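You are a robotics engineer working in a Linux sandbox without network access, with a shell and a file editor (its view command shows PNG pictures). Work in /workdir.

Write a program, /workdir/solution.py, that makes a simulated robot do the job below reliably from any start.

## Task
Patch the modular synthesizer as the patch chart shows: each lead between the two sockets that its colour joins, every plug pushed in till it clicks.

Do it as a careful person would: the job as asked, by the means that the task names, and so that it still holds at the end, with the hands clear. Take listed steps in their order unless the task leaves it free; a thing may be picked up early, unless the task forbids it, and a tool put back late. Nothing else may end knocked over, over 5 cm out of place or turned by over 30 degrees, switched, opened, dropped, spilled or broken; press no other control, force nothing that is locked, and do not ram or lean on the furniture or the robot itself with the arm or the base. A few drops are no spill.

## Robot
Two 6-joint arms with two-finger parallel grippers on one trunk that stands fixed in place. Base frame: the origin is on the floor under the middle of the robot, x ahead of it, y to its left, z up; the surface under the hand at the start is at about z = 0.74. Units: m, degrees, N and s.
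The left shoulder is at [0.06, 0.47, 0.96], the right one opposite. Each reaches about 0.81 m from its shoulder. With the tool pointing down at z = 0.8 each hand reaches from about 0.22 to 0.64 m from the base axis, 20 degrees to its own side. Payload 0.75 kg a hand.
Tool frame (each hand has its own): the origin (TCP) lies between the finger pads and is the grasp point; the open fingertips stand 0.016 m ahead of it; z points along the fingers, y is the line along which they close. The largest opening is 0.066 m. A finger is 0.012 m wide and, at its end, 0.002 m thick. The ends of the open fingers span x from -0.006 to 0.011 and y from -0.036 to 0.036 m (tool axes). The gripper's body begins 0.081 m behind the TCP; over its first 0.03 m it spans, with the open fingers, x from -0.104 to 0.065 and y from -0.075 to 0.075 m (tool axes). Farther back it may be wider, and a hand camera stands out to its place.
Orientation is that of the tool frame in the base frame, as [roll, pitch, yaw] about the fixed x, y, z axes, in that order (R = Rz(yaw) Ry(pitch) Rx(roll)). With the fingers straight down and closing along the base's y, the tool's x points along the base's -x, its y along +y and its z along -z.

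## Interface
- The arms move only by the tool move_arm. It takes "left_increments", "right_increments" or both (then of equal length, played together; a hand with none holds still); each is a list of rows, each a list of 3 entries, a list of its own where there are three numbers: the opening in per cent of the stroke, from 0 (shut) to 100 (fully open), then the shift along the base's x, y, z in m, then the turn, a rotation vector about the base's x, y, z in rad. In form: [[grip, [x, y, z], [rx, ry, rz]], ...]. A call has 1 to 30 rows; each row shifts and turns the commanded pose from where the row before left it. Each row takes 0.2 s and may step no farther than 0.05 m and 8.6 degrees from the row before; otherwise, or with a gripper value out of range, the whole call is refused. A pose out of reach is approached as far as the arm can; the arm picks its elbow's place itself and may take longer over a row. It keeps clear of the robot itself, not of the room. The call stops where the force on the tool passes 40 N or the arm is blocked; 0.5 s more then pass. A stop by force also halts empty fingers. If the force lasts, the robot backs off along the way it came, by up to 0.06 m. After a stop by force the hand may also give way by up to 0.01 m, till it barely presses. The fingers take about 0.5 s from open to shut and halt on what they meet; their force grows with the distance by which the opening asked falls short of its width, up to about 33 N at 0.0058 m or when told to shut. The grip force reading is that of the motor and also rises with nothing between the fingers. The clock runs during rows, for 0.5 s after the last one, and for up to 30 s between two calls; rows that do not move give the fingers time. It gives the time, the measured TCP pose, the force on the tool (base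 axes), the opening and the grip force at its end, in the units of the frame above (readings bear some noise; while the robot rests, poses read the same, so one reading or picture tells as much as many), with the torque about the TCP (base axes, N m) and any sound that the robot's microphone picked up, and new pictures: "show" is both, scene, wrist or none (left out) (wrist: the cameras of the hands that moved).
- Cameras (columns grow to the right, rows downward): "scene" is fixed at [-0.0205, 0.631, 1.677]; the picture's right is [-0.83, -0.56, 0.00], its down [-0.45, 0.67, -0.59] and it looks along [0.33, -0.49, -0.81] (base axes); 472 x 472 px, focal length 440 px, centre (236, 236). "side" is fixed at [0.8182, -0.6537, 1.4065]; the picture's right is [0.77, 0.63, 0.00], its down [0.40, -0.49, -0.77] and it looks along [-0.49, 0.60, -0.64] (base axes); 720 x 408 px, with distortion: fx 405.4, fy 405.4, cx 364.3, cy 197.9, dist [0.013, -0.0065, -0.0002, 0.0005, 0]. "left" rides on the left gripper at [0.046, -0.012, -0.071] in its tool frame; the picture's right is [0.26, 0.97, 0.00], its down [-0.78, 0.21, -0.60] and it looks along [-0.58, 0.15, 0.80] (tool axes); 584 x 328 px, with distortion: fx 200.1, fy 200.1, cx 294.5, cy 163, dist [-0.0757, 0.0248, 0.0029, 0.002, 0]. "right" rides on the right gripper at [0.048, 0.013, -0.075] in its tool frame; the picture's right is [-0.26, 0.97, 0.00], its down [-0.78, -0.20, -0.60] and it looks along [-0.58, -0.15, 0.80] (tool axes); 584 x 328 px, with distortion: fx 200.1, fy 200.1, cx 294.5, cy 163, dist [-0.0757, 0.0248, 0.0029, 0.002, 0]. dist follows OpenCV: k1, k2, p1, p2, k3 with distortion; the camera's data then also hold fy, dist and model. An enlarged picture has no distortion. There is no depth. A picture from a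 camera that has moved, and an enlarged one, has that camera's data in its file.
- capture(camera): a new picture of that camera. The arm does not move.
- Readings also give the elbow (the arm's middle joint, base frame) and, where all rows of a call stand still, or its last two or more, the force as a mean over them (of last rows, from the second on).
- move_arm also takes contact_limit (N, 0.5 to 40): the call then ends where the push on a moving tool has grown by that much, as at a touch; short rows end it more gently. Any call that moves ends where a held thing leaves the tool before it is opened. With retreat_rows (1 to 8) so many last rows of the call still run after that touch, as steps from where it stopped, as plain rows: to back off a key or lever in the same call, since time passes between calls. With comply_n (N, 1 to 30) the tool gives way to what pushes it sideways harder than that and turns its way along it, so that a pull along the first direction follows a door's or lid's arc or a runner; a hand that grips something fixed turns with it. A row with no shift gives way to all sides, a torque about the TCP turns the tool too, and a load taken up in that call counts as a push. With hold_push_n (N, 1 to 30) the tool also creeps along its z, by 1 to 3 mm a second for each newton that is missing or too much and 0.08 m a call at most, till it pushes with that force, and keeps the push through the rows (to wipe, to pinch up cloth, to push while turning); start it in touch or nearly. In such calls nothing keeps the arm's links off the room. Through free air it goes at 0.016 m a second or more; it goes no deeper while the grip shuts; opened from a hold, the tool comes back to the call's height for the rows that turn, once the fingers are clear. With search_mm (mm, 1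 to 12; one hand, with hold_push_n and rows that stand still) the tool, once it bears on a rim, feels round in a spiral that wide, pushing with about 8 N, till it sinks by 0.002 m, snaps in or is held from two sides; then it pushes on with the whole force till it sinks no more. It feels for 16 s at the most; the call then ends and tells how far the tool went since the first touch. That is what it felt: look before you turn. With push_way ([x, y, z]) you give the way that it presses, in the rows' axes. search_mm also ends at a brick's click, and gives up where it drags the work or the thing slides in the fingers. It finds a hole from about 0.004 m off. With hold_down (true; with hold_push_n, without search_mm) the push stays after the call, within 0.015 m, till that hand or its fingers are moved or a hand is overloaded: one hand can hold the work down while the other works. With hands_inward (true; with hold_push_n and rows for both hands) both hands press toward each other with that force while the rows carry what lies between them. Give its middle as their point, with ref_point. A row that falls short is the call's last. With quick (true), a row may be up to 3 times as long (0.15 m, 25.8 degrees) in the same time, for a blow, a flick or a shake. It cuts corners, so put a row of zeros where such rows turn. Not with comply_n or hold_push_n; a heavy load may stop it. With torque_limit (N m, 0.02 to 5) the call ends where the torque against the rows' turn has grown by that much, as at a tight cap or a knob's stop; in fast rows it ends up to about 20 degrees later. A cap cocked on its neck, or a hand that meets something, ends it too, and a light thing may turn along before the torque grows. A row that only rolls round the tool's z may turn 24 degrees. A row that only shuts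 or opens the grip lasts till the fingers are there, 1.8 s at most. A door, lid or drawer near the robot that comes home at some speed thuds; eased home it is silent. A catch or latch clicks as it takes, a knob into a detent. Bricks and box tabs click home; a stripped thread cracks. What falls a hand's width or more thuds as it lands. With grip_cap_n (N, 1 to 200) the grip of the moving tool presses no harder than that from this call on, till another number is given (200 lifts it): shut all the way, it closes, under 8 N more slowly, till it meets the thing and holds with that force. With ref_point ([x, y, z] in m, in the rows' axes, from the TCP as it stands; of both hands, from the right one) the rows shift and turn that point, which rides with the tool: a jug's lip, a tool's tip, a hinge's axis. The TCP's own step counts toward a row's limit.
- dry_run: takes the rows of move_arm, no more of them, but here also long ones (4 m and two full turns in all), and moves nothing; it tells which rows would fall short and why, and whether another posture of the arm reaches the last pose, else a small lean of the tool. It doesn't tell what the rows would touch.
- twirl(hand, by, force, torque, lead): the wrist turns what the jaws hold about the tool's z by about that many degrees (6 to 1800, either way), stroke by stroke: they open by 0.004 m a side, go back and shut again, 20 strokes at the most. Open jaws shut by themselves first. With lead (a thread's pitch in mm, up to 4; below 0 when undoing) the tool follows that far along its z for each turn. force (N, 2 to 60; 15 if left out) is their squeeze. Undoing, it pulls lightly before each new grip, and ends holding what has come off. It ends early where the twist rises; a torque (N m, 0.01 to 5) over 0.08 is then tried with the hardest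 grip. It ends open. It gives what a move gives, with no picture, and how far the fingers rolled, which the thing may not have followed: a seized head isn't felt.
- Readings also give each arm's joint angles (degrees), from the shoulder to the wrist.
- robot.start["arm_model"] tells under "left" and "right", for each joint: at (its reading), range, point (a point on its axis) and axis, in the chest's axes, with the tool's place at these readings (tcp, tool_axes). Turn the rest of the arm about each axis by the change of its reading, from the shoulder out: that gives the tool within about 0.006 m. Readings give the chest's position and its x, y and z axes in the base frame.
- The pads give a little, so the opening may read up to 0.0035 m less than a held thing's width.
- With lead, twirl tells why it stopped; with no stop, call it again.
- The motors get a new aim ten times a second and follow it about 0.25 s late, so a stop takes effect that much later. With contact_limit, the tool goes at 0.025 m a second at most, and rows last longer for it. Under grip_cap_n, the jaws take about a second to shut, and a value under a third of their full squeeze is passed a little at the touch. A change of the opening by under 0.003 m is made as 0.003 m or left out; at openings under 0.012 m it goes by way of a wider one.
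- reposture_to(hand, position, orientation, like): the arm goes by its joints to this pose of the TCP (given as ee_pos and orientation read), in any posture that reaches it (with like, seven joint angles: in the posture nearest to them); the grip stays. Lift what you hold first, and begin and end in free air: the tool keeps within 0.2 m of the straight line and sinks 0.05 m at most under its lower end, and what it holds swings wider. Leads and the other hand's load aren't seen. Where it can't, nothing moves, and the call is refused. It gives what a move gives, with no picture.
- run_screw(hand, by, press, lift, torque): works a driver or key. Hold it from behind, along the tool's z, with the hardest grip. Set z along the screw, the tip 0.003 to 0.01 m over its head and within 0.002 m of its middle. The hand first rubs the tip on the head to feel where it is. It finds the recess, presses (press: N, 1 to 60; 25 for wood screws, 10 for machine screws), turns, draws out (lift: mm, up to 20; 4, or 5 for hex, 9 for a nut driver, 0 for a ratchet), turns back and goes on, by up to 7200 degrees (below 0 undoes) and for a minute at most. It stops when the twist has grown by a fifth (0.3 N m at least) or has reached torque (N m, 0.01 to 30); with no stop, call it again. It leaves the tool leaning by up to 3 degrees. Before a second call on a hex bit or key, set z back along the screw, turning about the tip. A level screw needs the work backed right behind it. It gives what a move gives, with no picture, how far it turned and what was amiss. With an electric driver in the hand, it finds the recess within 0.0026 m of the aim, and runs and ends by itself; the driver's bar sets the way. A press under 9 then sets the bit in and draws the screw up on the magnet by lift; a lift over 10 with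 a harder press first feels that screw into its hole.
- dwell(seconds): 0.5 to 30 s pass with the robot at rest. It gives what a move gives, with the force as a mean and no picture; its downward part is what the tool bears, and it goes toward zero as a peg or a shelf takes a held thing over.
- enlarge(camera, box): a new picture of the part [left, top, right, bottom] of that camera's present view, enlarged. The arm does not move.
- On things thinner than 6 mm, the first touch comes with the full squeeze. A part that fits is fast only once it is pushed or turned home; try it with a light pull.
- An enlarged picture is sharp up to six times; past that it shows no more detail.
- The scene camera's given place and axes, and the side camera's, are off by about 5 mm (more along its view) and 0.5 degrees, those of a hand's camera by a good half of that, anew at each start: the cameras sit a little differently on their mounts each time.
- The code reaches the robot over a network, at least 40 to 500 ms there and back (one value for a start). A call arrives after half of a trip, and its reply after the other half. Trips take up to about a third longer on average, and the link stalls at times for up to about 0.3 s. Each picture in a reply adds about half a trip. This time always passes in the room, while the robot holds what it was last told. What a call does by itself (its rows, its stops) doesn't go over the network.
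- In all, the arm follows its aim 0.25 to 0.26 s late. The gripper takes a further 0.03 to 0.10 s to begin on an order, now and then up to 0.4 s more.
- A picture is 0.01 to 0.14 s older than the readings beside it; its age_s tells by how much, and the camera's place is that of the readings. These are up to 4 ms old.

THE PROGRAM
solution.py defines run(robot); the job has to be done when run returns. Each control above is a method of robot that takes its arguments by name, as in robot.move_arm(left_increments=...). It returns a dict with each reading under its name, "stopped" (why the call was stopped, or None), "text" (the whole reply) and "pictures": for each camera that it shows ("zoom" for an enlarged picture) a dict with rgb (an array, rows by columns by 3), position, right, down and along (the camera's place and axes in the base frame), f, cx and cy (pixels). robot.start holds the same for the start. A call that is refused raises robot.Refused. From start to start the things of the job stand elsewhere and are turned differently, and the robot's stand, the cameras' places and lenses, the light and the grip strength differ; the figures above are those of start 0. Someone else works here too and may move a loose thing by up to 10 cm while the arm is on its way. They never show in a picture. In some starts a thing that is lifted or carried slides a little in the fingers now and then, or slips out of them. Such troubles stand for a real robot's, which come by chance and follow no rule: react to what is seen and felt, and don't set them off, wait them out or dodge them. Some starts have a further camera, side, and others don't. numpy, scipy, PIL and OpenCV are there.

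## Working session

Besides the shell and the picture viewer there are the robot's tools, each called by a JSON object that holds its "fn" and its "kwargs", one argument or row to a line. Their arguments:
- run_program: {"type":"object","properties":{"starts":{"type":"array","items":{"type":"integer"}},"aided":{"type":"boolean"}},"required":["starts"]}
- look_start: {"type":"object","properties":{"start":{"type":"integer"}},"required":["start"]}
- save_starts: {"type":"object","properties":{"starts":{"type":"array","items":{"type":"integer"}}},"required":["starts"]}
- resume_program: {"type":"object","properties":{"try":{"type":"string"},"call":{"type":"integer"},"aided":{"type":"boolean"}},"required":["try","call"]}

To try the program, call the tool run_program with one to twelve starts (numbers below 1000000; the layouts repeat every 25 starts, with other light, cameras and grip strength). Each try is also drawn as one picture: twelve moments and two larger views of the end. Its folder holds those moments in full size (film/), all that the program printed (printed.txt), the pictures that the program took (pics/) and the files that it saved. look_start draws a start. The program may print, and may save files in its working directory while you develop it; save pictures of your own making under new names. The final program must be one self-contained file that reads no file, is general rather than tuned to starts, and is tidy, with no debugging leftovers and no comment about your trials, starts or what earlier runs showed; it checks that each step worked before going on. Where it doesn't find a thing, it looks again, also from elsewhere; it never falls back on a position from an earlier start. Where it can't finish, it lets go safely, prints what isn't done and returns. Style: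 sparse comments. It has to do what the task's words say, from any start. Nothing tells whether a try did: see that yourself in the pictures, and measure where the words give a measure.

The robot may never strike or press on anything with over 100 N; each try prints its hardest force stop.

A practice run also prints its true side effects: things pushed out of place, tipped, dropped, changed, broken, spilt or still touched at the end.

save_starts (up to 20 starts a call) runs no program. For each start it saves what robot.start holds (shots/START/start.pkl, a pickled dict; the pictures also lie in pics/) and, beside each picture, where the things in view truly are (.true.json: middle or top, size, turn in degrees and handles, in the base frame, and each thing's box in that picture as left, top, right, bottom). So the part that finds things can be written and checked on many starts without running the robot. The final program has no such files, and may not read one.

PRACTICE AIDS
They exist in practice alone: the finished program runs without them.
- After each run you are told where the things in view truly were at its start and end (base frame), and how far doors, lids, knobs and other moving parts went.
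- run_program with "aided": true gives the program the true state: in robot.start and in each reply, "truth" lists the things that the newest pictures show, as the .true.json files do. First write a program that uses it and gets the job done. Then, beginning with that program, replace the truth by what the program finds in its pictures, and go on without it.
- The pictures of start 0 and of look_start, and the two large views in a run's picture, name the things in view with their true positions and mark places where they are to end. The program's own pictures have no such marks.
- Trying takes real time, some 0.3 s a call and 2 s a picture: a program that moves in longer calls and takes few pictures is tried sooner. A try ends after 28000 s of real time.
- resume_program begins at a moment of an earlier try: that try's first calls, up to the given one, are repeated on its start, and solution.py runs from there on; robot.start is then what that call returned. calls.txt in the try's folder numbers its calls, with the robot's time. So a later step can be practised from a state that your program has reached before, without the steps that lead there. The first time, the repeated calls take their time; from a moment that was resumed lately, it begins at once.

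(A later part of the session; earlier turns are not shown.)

View /workdir/view/m1.png

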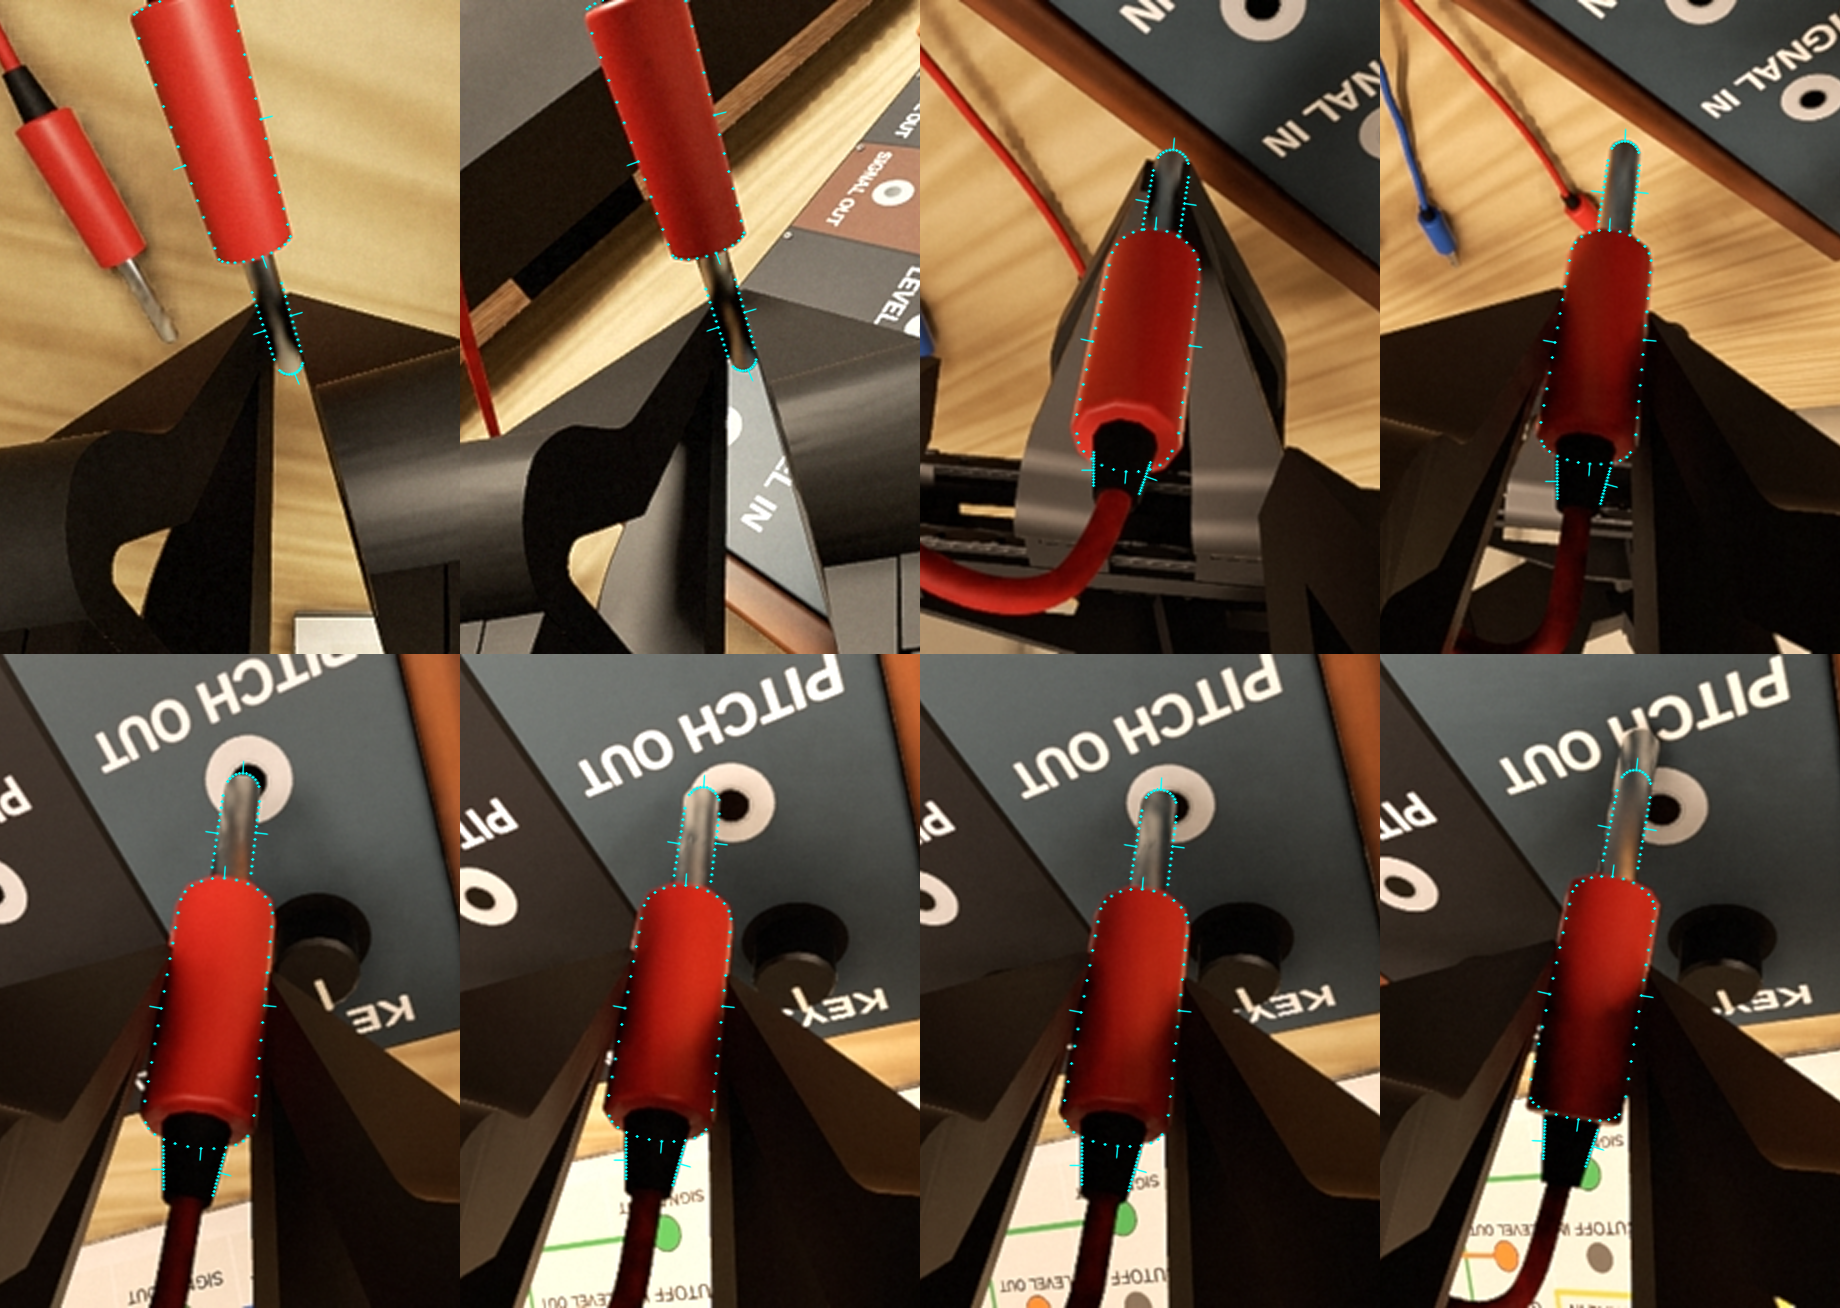

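```bash
cd /workdir && wc -l src/* dev/*.py && cat src/a_base.py src/b_arm.py
```

```text
  180 src/a_base.py
  118 src/b_arm.py
  184 src/c_panel.py
  140 src/d_plug.py
  242 src/e_rig.py
  176 src/f_job.py
    8 dev/build.py
   31 dev/cam.py
   49 dev/core0.py
    9 dev/draw.py
   27 dev/e1.py
   24 dev/e10.py
   27 dev/e2.py
   19 dev/e3.py
   16 dev/e4.py
   31 dev/e5.py
   13 dev/e6.py
   26 dev/e7.py
   35 dev/e8.py
   43 dev/e9.py
   22 dev/fake.py
   88 dev/harness.py
   29 dev/kin.py
   16 dev/montage.py
   56 dev/panel.py
   15 dev/pics.py
   19 dev/t1.py
   20 dev/t2.py
   11 dev/t3.py
   29 dev/t4.py
   10 dev/t5.py
   17 dev/truths.py
   23 dev/x2.py
   23 dev/x3.py
   19 dev/x4.py
   21 dev/x5.py
 1816 total
"""Patch the modular synthesizer as its chart shows.

Both arms are first calibrated against the socket rings. A plug is then picked up by its pin, passed
to the other hand, which takes the barrel from behind, and pushed into its socket till it clicks.
"""
import cv2
import numpy as np
from scipy import ndimage
from scipy.optimize import least_squares
from scipy.spatial.transform import Rotation

X, Y, Z = np.eye(3)
DEG = np.pi / 180


class Failed(Exception):
    pass


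# ---------------------------------------------------------------- geometry (poses are 4 x 4, batched)

def norm(v):
    return np.linalg.norm(v, axis=-1)


def unit(v):
    return v / np.maximum(norm(v), 1e-12)[..., None]


def dot(a, b):
    return (a * b).sum(-1)


def over(x):
    return np.maximum(x, 0)


def vec(*parts):
    return np.stack(np.broadcast_arrays(*parts), -1).astype(float)


def pose(position=(0, 0, 0), axes=np.eye(3)):
    position = np.asarray(position, float)
    out = np.zeros(np.broadcast_shapes(position.shape[:-1], axes.shape[:-2]) + (4, 4))
    out[..., :3, :3], out[..., :3, 3], out[..., 3, 3] = axes, position, 1
    return out


def spin(angle, i, j):
    out = pose(np.zeros(np.shape(angle) + (3,)))
    out[..., i, i] = out[..., j, j] = np.cos(angle)
    out[..., j, i], out[..., i, j] = np.sin(angle), -np.sin(angle)
    return out


def rx(angle):
    return spin(angle, 1, 2)


def ry(angle):
    return spin(angle, 2, 0)


def rz(angle):
    return spin(angle, 0, 1)


def place(frame):
    return frame[..., :3, 3]


def axis(frame, i=2):
    return frame[..., :3, i]


def inv(frame):
    axes = np.swapaxes(frame[..., :3, :3], -1, -2)
    return pose(-(axes @ frame[..., :3, 3:])[..., 0], axes)


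def apply(frame, points):
    return np.asarray(points) @ np.swapaxes(frame[..., :3, :3], -1, -2) + frame[..., None, :3, 3]


def nudge(six):
    return pose(six[..., :3], Rotation.from_rotvec(six[..., 3:]).as_matrix())


def between(a, b):
    step = inv(a) @ b
    return np.concatenate([place(step), Rotation.from_matrix(step[..., :3, :3]).as_rotvec()], -1)


def facing(position, direction):
    """A pose with z along the direction and y level."""
    return (pose(position) @ rz(np.arctan2(direction[..., 1], direction[..., 0]))
            @ ry(np.arctan2(norm(direction[..., :2]), direction[..., 2])))


def box_distance(points, low, high):
    out = np.maximum(low - points, points - high)
    return norm(over(out)) + np.minimum(out.max(-1), 0)


def rod_distance(points, a, b):
    share = np.clip((points - a) @ (b - a) / dot(b - a, b - a), 0, 1)
    return norm(points - a - share[..., None] * (b - a))


def minimise(cost, middle, spread, rounds=14, size=300, first=1500):
    """Evolutionary search; cost takes a batch of parameter rows."""
    random = np.random.default_rng(0)
    middle, spread = np.array(middle, float), np.array(spread, float)
    pool = np.vstack([middle, middle + spread * random.uniform(-1, 1, (first, len(middle)))])
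    costs = cost(pool)
    for turn in range(rounds):
        keep = np.argsort(costs)[:max(size // (3 + turn), 12)]
        pool, costs = pool[keep], costs[keep]
        a, b, c = pool[random.integers(len(pool), size=(3, size))]
        young = a + (b - c) * random.uniform(0, 1, (size, 1))
        young += spread * random.normal(size=young.shape) * 0.12 * 0.7 ** turn
        pool, costs = np.vstack([pool, young]), np.concatenate([costs, cost(young)])
    return pool[costs.argmin()], costs.min()


# ---------------------------------------------------------------- pictures

def camera_pose(picture):
    axes = np.stack([picture['right'], picture['down'], picture['along']], 1)
    return pose(picture['position'], Rotation.from_matrix(axes).as_matrix())


def sample(image, pixels):
    flat = np.nan_to_num(pixels, nan=-9).clip(-9, 9999).astype(np.float32).reshape(-1, pixels.shape[-2], 2)
    parts = [cv2.remap(image, part, None, cv2.INTER_LINEAR) for part in np.array_split(flat, len(flat) // 30000 + 1)]
    return np.concatenate(parts).reshape(pixels.shape[:-1] + image.shape[2:])


def blur(image, sigma):
    return cv2.GaussianBlur(image.astype(np.float32), (0, 0), sigma)


def chroma(rgb):
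    logs = np.log(rgb.astype(np.float32) + 8)
    return logs[..., :2] - logs[..., 1:]


class View:
    def __init__(self, picture, frame):
        self.rgb, self.pose = np.asarray(picture['rgb']), frame
        self.f = np.array([picture['f'], picture.get('fy', picture['f'])], float)
        self.centre = np.array([picture['cx'], picture['cy']], float)
        self.dist = np.array(picture.get('dist', np.zeros(5)), float)
        self.size = np.array(self.rgb.shape[1::-1])

    def project(self, points, frame=None):
        frame = self.pose if frame is None else frame
        local = (points - place(frame)) @ frame[:3, :3]
        flat = local[..., :2] / np.where(local[..., 2:] > 0.005, local[..., 2:], np.nan)
        if self.dist.any():
            k1, k2, p1, p2, k3 = self.dist
            x, y = flat[..., 0], flat[..., 1]
            r = x * x + y * y
            gain = 1 + r * (k1 + r * (k2 + r * k3)) + 2 * (p1 * y + p2 * x)
            flat = flat * gain[..., None] + r[..., None] * [p2, p1]
        return flat * self.f + self.centre

    def rays(self, pixels):
        flat = (np.reshape(pixels, (-1, 1, 2)) - self.centre) / self.f
        flat = cv2.undistortPointsIter(flat, np.eye(3), self.dist, None, None, (cv2.TERM_CRITERIA_COUNT, 25, 0))
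        return unit(np.c_[flat[:, 0], np.ones(len(flat))] @ self.pose[:3, :3].T)

    def shows(self, points, border=0):
        pixels = self.project(points)
        return ((pixels >= border) & (pixels <= self.size - 1 - border)).all(-1)

    def rectify(self, plane, half, step):
        """The picture laid on the x-y plane of a pose; returns it with each pixel's place in that plane."""
        grid = vec(*np.meshgrid(*(np.arange(-h, h, step) for h in half), indexing='ij'), 0)
        return sample(self.rgb, self.project(apply(plane, grid))), grid


# ---------------------------------------------------------------- the arms

UPPER_ARM, FOREARM, HAND = 0.3059, 0.3, 0.2
STROKE = 0.066
JOINT_LOW = np.array([-120, -60, 22, -150, 16, -166]) * DEG
JOINT_HIGH = np.array([120, 78, 155, 150, 118, 166]) * DEG
PLAY = np.array([0.17, 0.62, 0.43, 0.25, 0.1, 0.22]) * DEG

# Balls (x, y, z, radius) that cover the hand; a finger's y counts from its pad.
FINGER_BALLS = np.array([
    [0, 1, 13.5, 2], [7.5, 1, 14, 2], [3.5, 2, 9, 3], [-1, 3, 3, 4], [7, 3, 3, 4], [-3, 5, -5, 5], [7.5, 5.5, -5, 5.5],
    [-5, 7, -15, 6], [8, 9, -15, 7], [-8, 11, -30, 10], [12, 13, -30, 11], [-16, 14, -52, 14], [14, 16, -50, 15],
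    [0, 15, -73, 22]]) / 1000
BODY_BALLS = np.array([
    [0, -56, -94, 27], [0, -20, -94, 27], [0, 20, -94, 27], [0, 56, -94, 27], [-87, 0, -125, 36], [-45, 0, -125, 26],
    [0, 0, -130, 40], [0, 0, -168, 40], [0, 0, -205, 45]]) / 1000
CAMERA_BALL = np.array([53, 13, -87, 14]) / 1000
# The outline of a fingertip as the hand camera sees it.
FINGER_OUTLINE = np.array([[-15, 3.63, -25], [-1.2, -0.17, 15], [8.87, 0.09, 15.6], [14.6, 14.8, -15]]) / 1000


def sag(joints):
    """How far gravity pulls the joints off their command."""
    fore = joints[..., 1] + joints[..., 2]
    lever = np.sin(fore) + 0.3 * (np.sin(fore) * np.cos(joints[..., 4])
                                  + np.cos(fore) * np.cos(joints[..., 3]) * np.sin(joints[..., 4]))
    return vec(0, 0.62 * (1.6 * np.sin(joints[..., 1]) + lever), 0.48 * lever, 0, 0, 0) * DEG


class Arm:
    def __init__(self, start, side):
        self.side, self.sign = side, 1 if side == 'left' else -1
        self.shoulder = np.add(start['chest position'], start['arm_model'][side]['point'][1])
        self.offset = np.zeros(6)
        self.read(start)
        self.mount = self.given_mount = inv(self.tool) @ camera_pose(start['pictures'][side])
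        self.lens = View(start['pictures'][side], self.mount)
        self.lead = -sag(self.joints)
        self.grip = STROKE
        self.plug = None
        self.hold = None

    def read(self, reply):
        axes = Rotation.from_euler('xyz', reply[self.side + '_orientation'], degrees=True).as_matrix()
        self.reading = self.solve(pose(reply[self.side + '_ee_pos'], axes))
        self.opening = reply[self.side + '_opening']
        self.force = np.array(reply.get(self.side + '_mean force', reply[self.side + '_force']))

    @property
    def joints(self):
        return self.reading + self.offset

    @property
    def tool(self):
        return self.forward(self.joints)

    def chain(self, joints):
        q = np.moveaxis(joints, -1, 0)
        elbow = pose(self.shoulder) @ rz(q[0]) @ ry(q[1]) @ pose(UPPER_ARM * Z)
        wrist = elbow @ ry(q[2]) @ pose(FOREARM * Z)
        return elbow, wrist, wrist @ rz(q[3]) @ ry(q[4]) @ rz(q[5]) @ pose(HAND * Z)

    def forward(self, joints):
        return self.chain(joints)[2]

    def solve(self, tool):
        wrist = place(tool) - HAND * axis(tool) - self.shoulder
        waist = np.arctan2(wrist[..., 1], wrist[..., 0])
        bend = (dot(wrist, wrist) - UPPER_ARM ** 2 - FOREARM ** 2) / (2 * UPPER_ARM * FOREARM)
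        elbow = np.arccos(np.clip(bend, -1, 1))
        lift = (np.arctan2(norm(wrist[..., :2]), wrist[..., 2])
                - np.arctan2(FOREARM * np.sin(elbow), UPPER_ARM + FOREARM * np.cos(elbow)))
        w = ry(-lift - elbow) @ rz(-waist) @ tool
        # Out of reach shows as a negative elbow angle.
        return vec(waist, lift, elbow - over(bend - 1), np.arctan2(w[..., 1, 2], w[..., 0, 2]),
                   np.arccos(np.clip(w[..., 2, 2], -1, 1)), np.arctan2(w[..., 2, 1], -w[..., 2, 0]))

    def strain(self, joints):
        """Zero inside the joints' working range."""
        reading = joints - self.offset
        return (over(JOINT_LOW - reading) + over(reading - JOINT_HIGH)).sum(-1)

    def balls(self, joints, opening):
        elbow, wrist, tool = self.chain(joints)
        finger = FINGER_BALLS + [0, opening / 2, 0, 0]
        hand = np.vstack([finger, finger * [1, -1, 1, 1], CAMERA_BALL * [1, -self.sign, 1, 1], BODY_BALLS])
        links = [apply(end, np.outer([0, -0.06, -0.12, -0.18, -0.24], Z)) for end in (wrist, elbow)]
        return np.concatenate([apply(tool, hand[:, :3])] + links, -2), np.r_[hand[:, 3], np.full(10, 0.045)]

    def rows(self, path, speed):
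        """Rows for a path of true joint angles, allowing for sag and for the play in the joints."""
        readings = np.vstack([self.reading, path - self.offset])
        slack = np.clip(self.lead + sag(self.joints), -PLAY, PLAY)
        rest = self.lead + sag(self.joints) - slack
        commands = [self.reading + self.lead]
        for before, now in zip(readings, readings[1:]):
            way = np.clip((now - before) / (0.03 * DEG), -1, 1)
            slack = np.where(way * slack > 0.7 * PLAY * abs(way), slack,
                             slack + abs(way) * (0.8 * PLAY * np.sign(way) - slack))
            commands.append(now - sag(now + self.offset) + slack + rest)
        commands = np.array(commands)
        poses = self.forward(commands)
        steps = between(poses[:-1], poses[1:])
        clock = np.r_[0, np.cumsum(np.maximum(norm(steps[:, :3]) / (0.2 * speed), norm(steps[:, 3:]) / 0.125))]
        count = int(clock[-1] * 1.1) + 1
        ticks = np.linspace(0, clock[-1], count + 1)
        poses = self.forward(vec(*(np.interp(ticks, clock, joint) for joint in commands.T)))
        turns = Rotation.from_matrix(poses[1:, :3, :3] @ np.swapaxes(poses[:-1, :3, :3], 1, 2)).as_rotvec()
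        return [self.row(*step) for step in zip(np.diff(place(poses), axis=0), turns)], commands[-1]

    def row(self, shift=np.zeros(3), turn=np.zeros(3)):
        return [float(100 * self.grip / STROKE), shift.tolist(), turn.tolist()]

    def as_read(self, direction):
        """A true direction at the tool, in the axes that the robot believes in."""
        return self.forward(self.reading)[:3, :3] @ self.tool[:3, :3].T @ direction
```

```bash
cd /workdir && cat src/c_panel.py src/d_plug.py
```

```text
# ---------------------------------------------------------------- the panel

SOCKETS = {(column, row): np.array([0.023 - 0.046 * row, 0.132 - 0.066 * column, 0])
           for column in range(5) for row in range(3) if (column, row) not in ((0, 2), (3, 2))}
RINGS = np.array(list(SOCKETS.values()))
KNOBS = np.array([[0.064, 0.132 - 0.066 * column, 0] for column in range(5)])
CASE_LOW, CASE_HIGH = np.array([-0.11, -0.178, -0.07]), np.array([0.11, 0.178, 0.001])
PANEL_HEIGHT = 0.061


def ring_map(image, step):
    """How much each place of a rectified picture looks like a socket's white ring."""
    reach = int(0.0125 / step)
    radius = np.hypot(*np.mgrid[-reach:reach + 1, -reach:reach + 1]) * step
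    ring = np.clip((0.0083 - radius) / step + 0.5, 0, 1) * np.clip((radius - 0.0035) / step + 0.5, 0, 1)
    disc = (radius < 0.0118).astype(np.float32)
    ring = blur(ring, 0.0008 / step)
    ring = (ring - (ring * disc).sum() / disc.sum()) * disc
    white = image.min(2).astype(np.float32)
    spread = cv2.filter2D(white * white, -1, disc) - cv2.filter2D(white, -1, disc) ** 2 / disc.sum()
    return cv2.filter2D(white, -1, ring / np.sqrt((ring * ring).sum())) / np.sqrt(over(spread) + 64 * disc.sum())


def find_rings(view, plane, half, step=0.001, least=0.6):
    image, grid = view.rectify(plane, half, step)
    score = ring_map(image, step)
    peaks = (score == ndimage.maximum_filter(score, int(0.009 / step))) & (score > least)
    found = []
    for i, j in np.argwhere(peaks[1:-1, 1:-1]) + 1:
        fine = [(a - c) / min(a - 2 * b + c, -1e-6) / 2 for a, b, c in (score[i - 1:i + 2, j], score[i, j - 1:j + 2])]
        found.append(grid[i, j] + step * np.r_[fine, 0])
    return np.reshape(found, (-1, 3))


def match_rings(view, panel):
    """Tells which ring is which socket, however far off the guess of the panel is."""
    found = find_rings(view, panel, (0.26, 0.34))
    if len(found) < 3:
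        return None
    seen, model = found[:, :2] @ [1, 1j], RINGS[:, :2] @ [1, 1j]
    i, j = np.nonzero(np.triu(abs(seen[:, None] - seen) < 0.17, 1))
    k, m = np.nonzero(abs(abs(model[:, None] - model) - 0.09) < 0.05)
    gain = ((seen[i] - seen[j])[:, None] / (model[k] - model[m])).ravel()
    shift = np.repeat(seen[i], len(k)) - gain * np.tile(model[k], len(i))
    sane = (abs(np.log(abs(gain))) < 0.22) & (abs(np.angle(gain)) < 1)
    if not sane.any():
        return None
    gain, shift = gain[sane, None], shift[sane, None]
    gaps = abs((gain * model + shift)[..., None] - seen)

    def redness(y):
        spots = gain * (np.linspace(-0.085, 0.045, 9) + 1j * y) + shift
        return np.median(chroma(sample(view.rgb, view.project(apply(panel, vec(spots.real, spots.imag, 0)))))[..., 0], 1)

    brown = np.clip(np.maximum(redness(0.02), redness(-0.02)) - np.maximum(redness(0.066), redness(-0.066)), -0.5, 0.5)
    best = (np.exp(-(gaps.min(2) / 0.008) ** 2).sum(1) + 4 * brown - 8 * abs(shift[:, 0])).argmax()
    good = gaps[best].min(1) < 0.012
    return RINGS[good], view.project(apply(panel, found[gaps[best].argmin(1)[good]]))


def sight_panel(view, panel, least=6):
    """The camera's pose in the panel's frame with a weight for its errors, or None."""
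    match = match_rings(view, panel)
    if match is None:
        return None
    rings, pixels = match
    camera = inv(panel) @ view.pose
    for tolerance in (0.007, 0.003, 0.0012, None):
        if len(rings) < (4 if tolerance else least):
            return None
        fit = least_squares(lambda x: np.r_[np.nan_to_num(view.project(rings, camera @ nudge(x)) - pixels).ravel() / 0.2,
                                            x * 3], np.zeros(6), loss='soft_l1', x_scale=0.01)
        camera = camera @ nudge(fit.x)
        if tolerance:
            panel = view.pose @ inv(camera)
            found = find_rings(view, panel, (0.08, 0.17))
            if not len(found):
                return None
            gaps = norm(RINGS[:, None] - found)
            good = gaps.min(1) < tolerance
            rings, pixels = RINGS[good], view.project(apply(panel, found[gaps.argmin(1)[good]]))
    doubt = np.linalg.inv(fit.jac.T @ fit.jac) + np.diag(np.repeat([0.0005, 0.12 * DEG], 3) ** 2)
    return camera, np.linalg.inv(np.linalg.cholesky(doubt))


def finger_edges(view, opening):
    """The fingers' outline as a list of (start, end, ray through a measured point), in the tool's frame."""
    grey, mount = view.rgb.astype(np.float32).mean(2), view.pose
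    lines = [(side * (a + opening / 2 * Y), side * (b + opening / 2 * Y)) for side in np.array([[1, 1, 1], [1, -1, 1]])
             for a, b in zip(FINGER_OUTLINE, FINGER_OUTLINE[1:])]
    ends = np.repeat(lines, 10, 0)
    points = ends[:, 0] + np.tile(np.linspace(0.15, 0.85, 10), len(lines))[:, None] * (ends[:, 1] - ends[:, 0])
    way = unit(view.project(ends[:, 1]) - view.project(ends[:, 0]))
    outward = way[:, ::-1] * [1, -1] * np.sign(ends[:, 0, 1:2])
    across = np.linspace(-3.5, 3.5, 29)

    def profiles(pixels):
        return sample(grey, pixels[..., None, :] + across[:, None] * outward[:, None])

    def cost(shifts):
        values = profiles(view.project(points - shifts[:, None]))
        return -np.clip(values[..., 16:22].mean(-1) - values[..., 7:13].mean(-1), -40, 70).mean(1)

    shift, contrast = minimise(cost, np.zeros(3), np.full(3, 0.009), rounds=8)
    pixels = view.project(points - shift)
    values = profiles(pixels)
    slope = np.gradient(ndimage.gaussian_filter1d(values, 2, 1), axis=1)
    weight = over(slope - 0.4 * slope.max(1, keepdims=True)) + 1e-9
    rays = view.rays(pixels + outward * (weight @ across / weight.sum(1))[:, None]) @ mount[:3, :3]
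    good = values[:, -4] - values[:, 3] > 40
    return (ends[good], rays[good]) if contrast < -25 else None


class Calibration:
    """Joint offsets, camera mounts and the panel's pose, fitted to all sightings together."""

    def __init__(self, arms, panel):
        self.arms, self.sightings, self.edges = arms, [], []
        self.values = self.guess = np.r_[np.zeros(24), place(panel), np.arctan2(panel[1, 0], panel[0, 0])]

    def unpack(self, values):
        parts = {arm.side: (part[:6], arm.given_mount @ nudge(part[6:]))
                 for arm, part in zip(self.arms, values[:24].reshape(2, 12))}
        return parts, pose(values[24:27]) @ rz(values[27])

    def misfit(self, values):
        parts, panel = self.unpack(values)
        out = [values[:24] / np.tile(np.repeat([3 * DEG, 3 * DEG, 0.003, 0.35 * DEG], 3), 2),
               (values - self.guess)[24:] / [0.1, 0.1, 0.015, 1]]
        for arm, reading, camera, weight in self.sightings:
            offset, mount = parts[arm.side]
            out.append(weight @ between(panel @ camera, arm.forward(reading + offset) @ mount))
        for arm, ends, rays in self.edges:
            mount = parts[arm.side][1]
            normals = unit(np.cross(ends[:, 0] - place(mount), ends[:, 1] - place(mount)))
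            out.append(dot(normals, rays @ mount[:3, :3].T) / 0.003)
        return np.concatenate(out)

    def solve(self):
        fit = least_squares(self.misfit, self.values, loss='soft_l1', f_scale=2, x_scale=0.01, ftol=1e-6)
        self.values = fit.x
        parts, panel = self.unpack(fit.x)
        for arm in self.arms:
            arm.offset, arm.mount = parts[arm.side]
        return panel


# ---------------------------------------------------------------- the chart
# Its pose has the origin in the middle of the lower edge, x up the sheet and z out of it.

CHART_LEAN, CHART_HALF_WIDTH, CHART_HEIGHT = 60 * DEG, 0.21, 0.297
CHART_DOTS = np.vstack([RINGS, KNOBS]) * 1.165 + [0.134, 0, 0]
INKS = {'red': (0.84, 0.25, 0.24), 'yellow': (0.97, 0.87, 0.3), 'blue': (0.27, 0.42, 0.88), 'green': (0.36, 0.72, 0.38),
        'orange': (0.97, 0.57, 0.25), None: (0.42, 0.4, 0.37)}


def read_chart(view, table):
    """The chart's pose and the two sockets of each colour, or None."""
    scale = view.f[0] / norm([0.8, 0, table + 0.1] - place(view.pose))
    around = CHART_DOTS[:, None] + 0.017 * vec([0.75, 0.75, -0.3, -0.3], [0.75, -0.75, 1, -1], 0)
    spots = np.concatenate([CHART_DOTS[:, None], around], 1).reshape(-1, 3)
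    white = np.log(blur(view.rgb.min(2), 0.004 * scale) + 20)

    def chart(x):
        return pose(vec(x[..., 0], x[..., 1], table)) @ rz(x[..., 2]) @ ry(-CHART_LEAN - x[..., 3])

    def cost(x, most):
        values = sample(white, view.project(apply(chart(x), spots))).reshape(len(x), -1, 5)
        paper = np.sort(values[..., 1:], -1)[..., 1]
        return -(np.clip(paper - values[..., 0], -0.3, most) * (paper > np.log(90))).mean(1)

    best, contrast = minimise(lambda x: cost(x, 0.5), [0.72, 0, 0, 0], [0.24, 0.33, 0.6, 0.01], first=40000, size=900)
    best, _ = minimise(lambda x: cost(x, 3), best, [0.01, 0.01, 0.05, 0.01])
    colours = sample(blur(view.rgb, 0.002 * scale), view.project(apply(chart(best), spots))).reshape(-1, 5, 3)
    inks = colours[:len(RINGS), 0] / (np.median(colours[:len(RINGS), 1:], 1) + 1)
    gaps = norm(inks[:, None] - list(INKS.values()))
    names = [list(INKS)[i] for i in gaps.argmin(1)]
    patch = {colour: [key for key, name in zip(SOCKETS, names) if name == colour] for colour in INKS if colour in names and colour}
    if contrast < -0.3 and gaps.min(1).max() < 0.4 and len(patch) == len(INKS) - 1 and all(len(p) == 2 for p in patch.values()):
        return chart(best), patch
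    print(contrast, gaps.min(1).max(), patch, best) #dev
    return None


# ---------------------------------------------------------------- plugs
# A plug's pose has its origin in the middle of the barrel and z toward the tip of the pin.

BARREL_RADIUS, BARREL_END, PIN_RADIUS, TIP, BOOT_END = 0.00725, 0.018, 0.003175, 0.048, -0.0285
PLUG_BALLS = np.array([[0, 0, z, BARREL_RADIUS if z < BARREL_END else PIN_RADIUS]
                       for z in (-0.022, -0.011, 0, 0.011, 0.024, 0.034, 0.045)])
# Middle and spread of log(red / green) and log(green / blue), and the least brightness.
COLOURS = {'red': ((1.4, 0.25), (0.8, 0.45), 40), 'orange': ((0.8, 1.25), (0.36, 0.65), 110),
           'yellow': ((0.22, 1.45), (0.24, 0.75), 90), 'green': ((-0.8, 0.8), (0.65, 0.75), 30),
           'blue': ((-0.6, -0.8), (0.55, 0.5), 40)}


def colour_map(rgb, colour):
    middle, spread, least = COLOURS[colour]
    rgb = blur(rgb, 0.7)
    return np.clip((1.25 - norm((chroma(rgb) - middle) / spread)) * 2, 0, 1).astype(np.float32) * np.clip(
        (rgb.max(-1) - least) / (0.4 * least) + 0.5, 0, 1)


def outline(plugs, view, count, girth=1.0, pin_girth=None):
    """Pixels along the barrel's outline in four runs, then, with pin_girth, five runs for pin and boot; and their normals."""
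    middle, along = place(plugs)[..., None, :], axis(plugs)[..., None, :]
    sight = place(view.pose) - middle
    height = dot(sight, along)
    toward = sight - height[..., None] * along
    distance, toward, share = norm(toward), unit(toward), (np.arange(count) + 0.5) / count
    side = np.cross(along, toward)

    def run(z, radius, angle):
        z, radius, angle = (part[..., None] for part in np.broadcast_arrays(z, radius, angle, share)[:3])
        return middle + z * along + radius * (np.cos(angle) * toward + np.sin(angle) * side)

    def graze(radius):
        return np.arccos(np.minimum(radius / distance, 1))

    def flanks(back, front, thin, thick):
        return [run(back + t * (front - back), thin + t * (thick - thin), sign * graze(thick))
                for t, sign in ((share, 1), (1 - share, -1))]

    def rim(z, radius, seen, t):
        return run(z, radius, np.where(seen, graze(radius) + t * 2 * (np.pi - graze(radius)), graze(radius) * (1 - 2 * t)))

    radius = 0.0071 * girth
    runs = flanks(-0.017, 0.0175, radius, radius) + [rim(BARREL_END, radius, height > BARREL_END, share),
                                                     rim(-0.0181, 0.93 * radius, height < -BARREL_END, 1 - share)]
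    if pin_girth:
        radius, ball = 0.0031 * pin_girth, middle + (TIP - PIN_RADIUS) * along
        ahead = unit(np.cross(side, unit(place(view.pose) - ball)))
        turn = (share[:, None] - 0.5) * 2.4
        runs += flanks(0.026, 0.044, radius, radius) + flanks(-0.027, -0.021, 0.003, 0.0039)
        runs += [ball - 0.003 * (np.cos(turn) * ahead + np.sin(turn) * side)]
    pixels = view.project(np.stack(runs, -3))
    return pixels, unit(np.gradient(pixels, axis=-2))[..., ::-1] * [-1, 1]


def vary(base, values, pivot=0.0):
    return base @ pose(values[..., :3] + pivot * Z) @ rx(values[..., 3]) @ ry(values[..., 4]) @ pose(-pivot * Z)


class PlugPicture:
    """Judges how well poses of a plug of one colour agree with a picture."""

    def __init__(self, view, colour, near):
        self.view = view
        self.radius = view.f[0] * BARREL_RADIUS / max((inv(view.pose) @ np.r_[near, 1])[2], 0.03)
        self.colour = colour_map(view.rgb, colour)
        self.soft = blur(self.colour, max(0.2 * self.radius, 0.5))
        self.light = blur(view.rgb.max(2), max(0.08 * self.radius, 0.5))
        self.smooth = 16 * np.sqrt(blur(view.rgb, 0.8) + 6)

    def agreement(self, plugs):
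        pixels, normals = outline(plugs, self.view, 6)
        reach = max(0.3 * self.radius, 1.2) * normals
        contrast = (sample(self.soft, pixels - reach) - sample(self.soft, pixels + reach)).mean(-1) @ [0.3, 0.3, 0.2, 0.2]
        spots = self.view.project(apply(plugs, np.outer([-0.011, 0, 0.011, -0.032, -0.036, 0.032, 0.036, -0.025, 0.025], Z)))
        colour, light = sample(self.colour, spots), np.log(sample(self.light, spots) + 20)
        tail = colour[..., 3:5].mean(-1) - colour[..., 5:7].mean(-1) + np.clip(light[..., 8] - light[..., 7], -1, 1)
        return contrast + 0.2 * colour[..., :3].mean(-1) + 0.1 * tail

    def contour(self, plug, girths=(0, 0)):
        return map(np.nan_to_num, outline(plug, self.view, 12, 1 + girths[0], 1 + girths[1]))

    def edges(self, plug, girths, width):
        """The edges nearest to the outline, with their normals and weights."""
        pixels, normals = self.contour(plug, girths)
        across = np.linspace(-1, 1, 41) * max(width * self.radius, 2.5)
        line = pixels[..., None, :] + across[:, None] * normals[..., None, :]
        slope = norm(np.gradient(sample(self.smooth, line), across, axis=2))
        peak = (slope * np.exp(-1.5 * (across / across[-1]) ** 2)).argmax(2)[..., None]
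        top = np.take_along_axis(slope, peak, 2)
        share = over(slope - 0.5 * top) * (abs(across - across[peak]) < 2.5) + 1e-9
        colour = sample(self.colour, line)
        weight = np.clip(top[..., 0] / 5 - 0.4, 0, 1) * ((line > 2) & (line < self.view.size - 3)).all((2, 3))
        weight[:4] *= np.clip(2 * (colour[:4, :, :8].mean(2) - colour[:4, :, -4:].mean(2)), 0, 1)
        weight[4:] *= 1 - colour[4:].max(2)
        return (pixels + normals * (share @ across / share.sum(2))[..., None], normals,
                weight * np.array([1, 1, 0.5, 0.4, 0.7, 0.7, 0.5, 0.5, 0.6])[:, None])


def fit_plug(views, colour, base, spread, pivot=0.0):
    """The plug's pose within about spread (shifts, then turns about x and y) of base, and a score near 1 if sure."""
    pictures = [PlugPicture(view, colour, place(base)) for view in views]
    spread = np.array(spread, float)

    def cost(values):
        plugs = vary(base, values, pivot)
        return 0.04 * ((values / spread) ** 2).sum(-1) - np.mean([p.agreement(plugs) for p in pictures], 0)

    # The barrel is faceted, so its width as seen is an unknown of each picture.
    values = np.r_[minimise(cost, np.zeros(5), spread, rounds=16)[0], np.zeros(2 * len(views))]
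    doubt = np.r_[spread / 2, np.full(2 * len(views), 0.03)]
    for width in (0.5, 0.35, 0.2, 0.15):
        edges = [p.edges(vary(base, values, pivot), g, width) for p, g in zip(pictures, values[5:].reshape(-1, 2))]

        def misfit(x):
            out = [x / doubt]
            for p, girths, (found, normals, weight) in zip(pictures, x[5:].reshape(-1, 2), edges):
                gaps = dot(next(p.contour(vary(base, x, pivot), girths)) - found, normals) / (0.3 + 0.06 * width * p.radius)
                out.append((weight * np.sign(gaps) * np.sqrt(np.log1p(gaps ** 2))).ravel())
            return np.concatenate(out)

        values = least_squares(misfit, values, x_scale=np.minimum(doubt, 0.05), max_nfev=12).x
    plug = vary(base, values, pivot)
    return plug, float(min(p.agreement(plug) for p in pictures))


def barrels(view, colour, height):
    """Rays to the patches of a colour that are too thick to be cable, the thickest first."""
    thick = ndimage.distance_transform_edt(cv2.morphologyEx(
        (colour_map(view.rgb, colour) > 0.4).astype(np.uint8), cv2.MORPH_CLOSE, np.ones((3, 3))))
    thick = blur(thick, 1.5)
    peaks = np.argwhere((thick == ndimage.maximum_filter(thick, 7)) & (thick > 1.2))
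    if not len(peaks):
        return []
    rays = view.rays(peaks[:, ::-1])
    reach = (height - place(view.pose)[2]) / np.minimum(rays[:, 2], -0.05)
    ratio = thick[tuple(peaks.T)] * reach * (rays @ axis(view.pose)) / view.f[0] / BARREL_RADIUS
    return [rays[i] for i in np.argsort(-ratio) if 0.5 < ratio[i] < 2.5]
```

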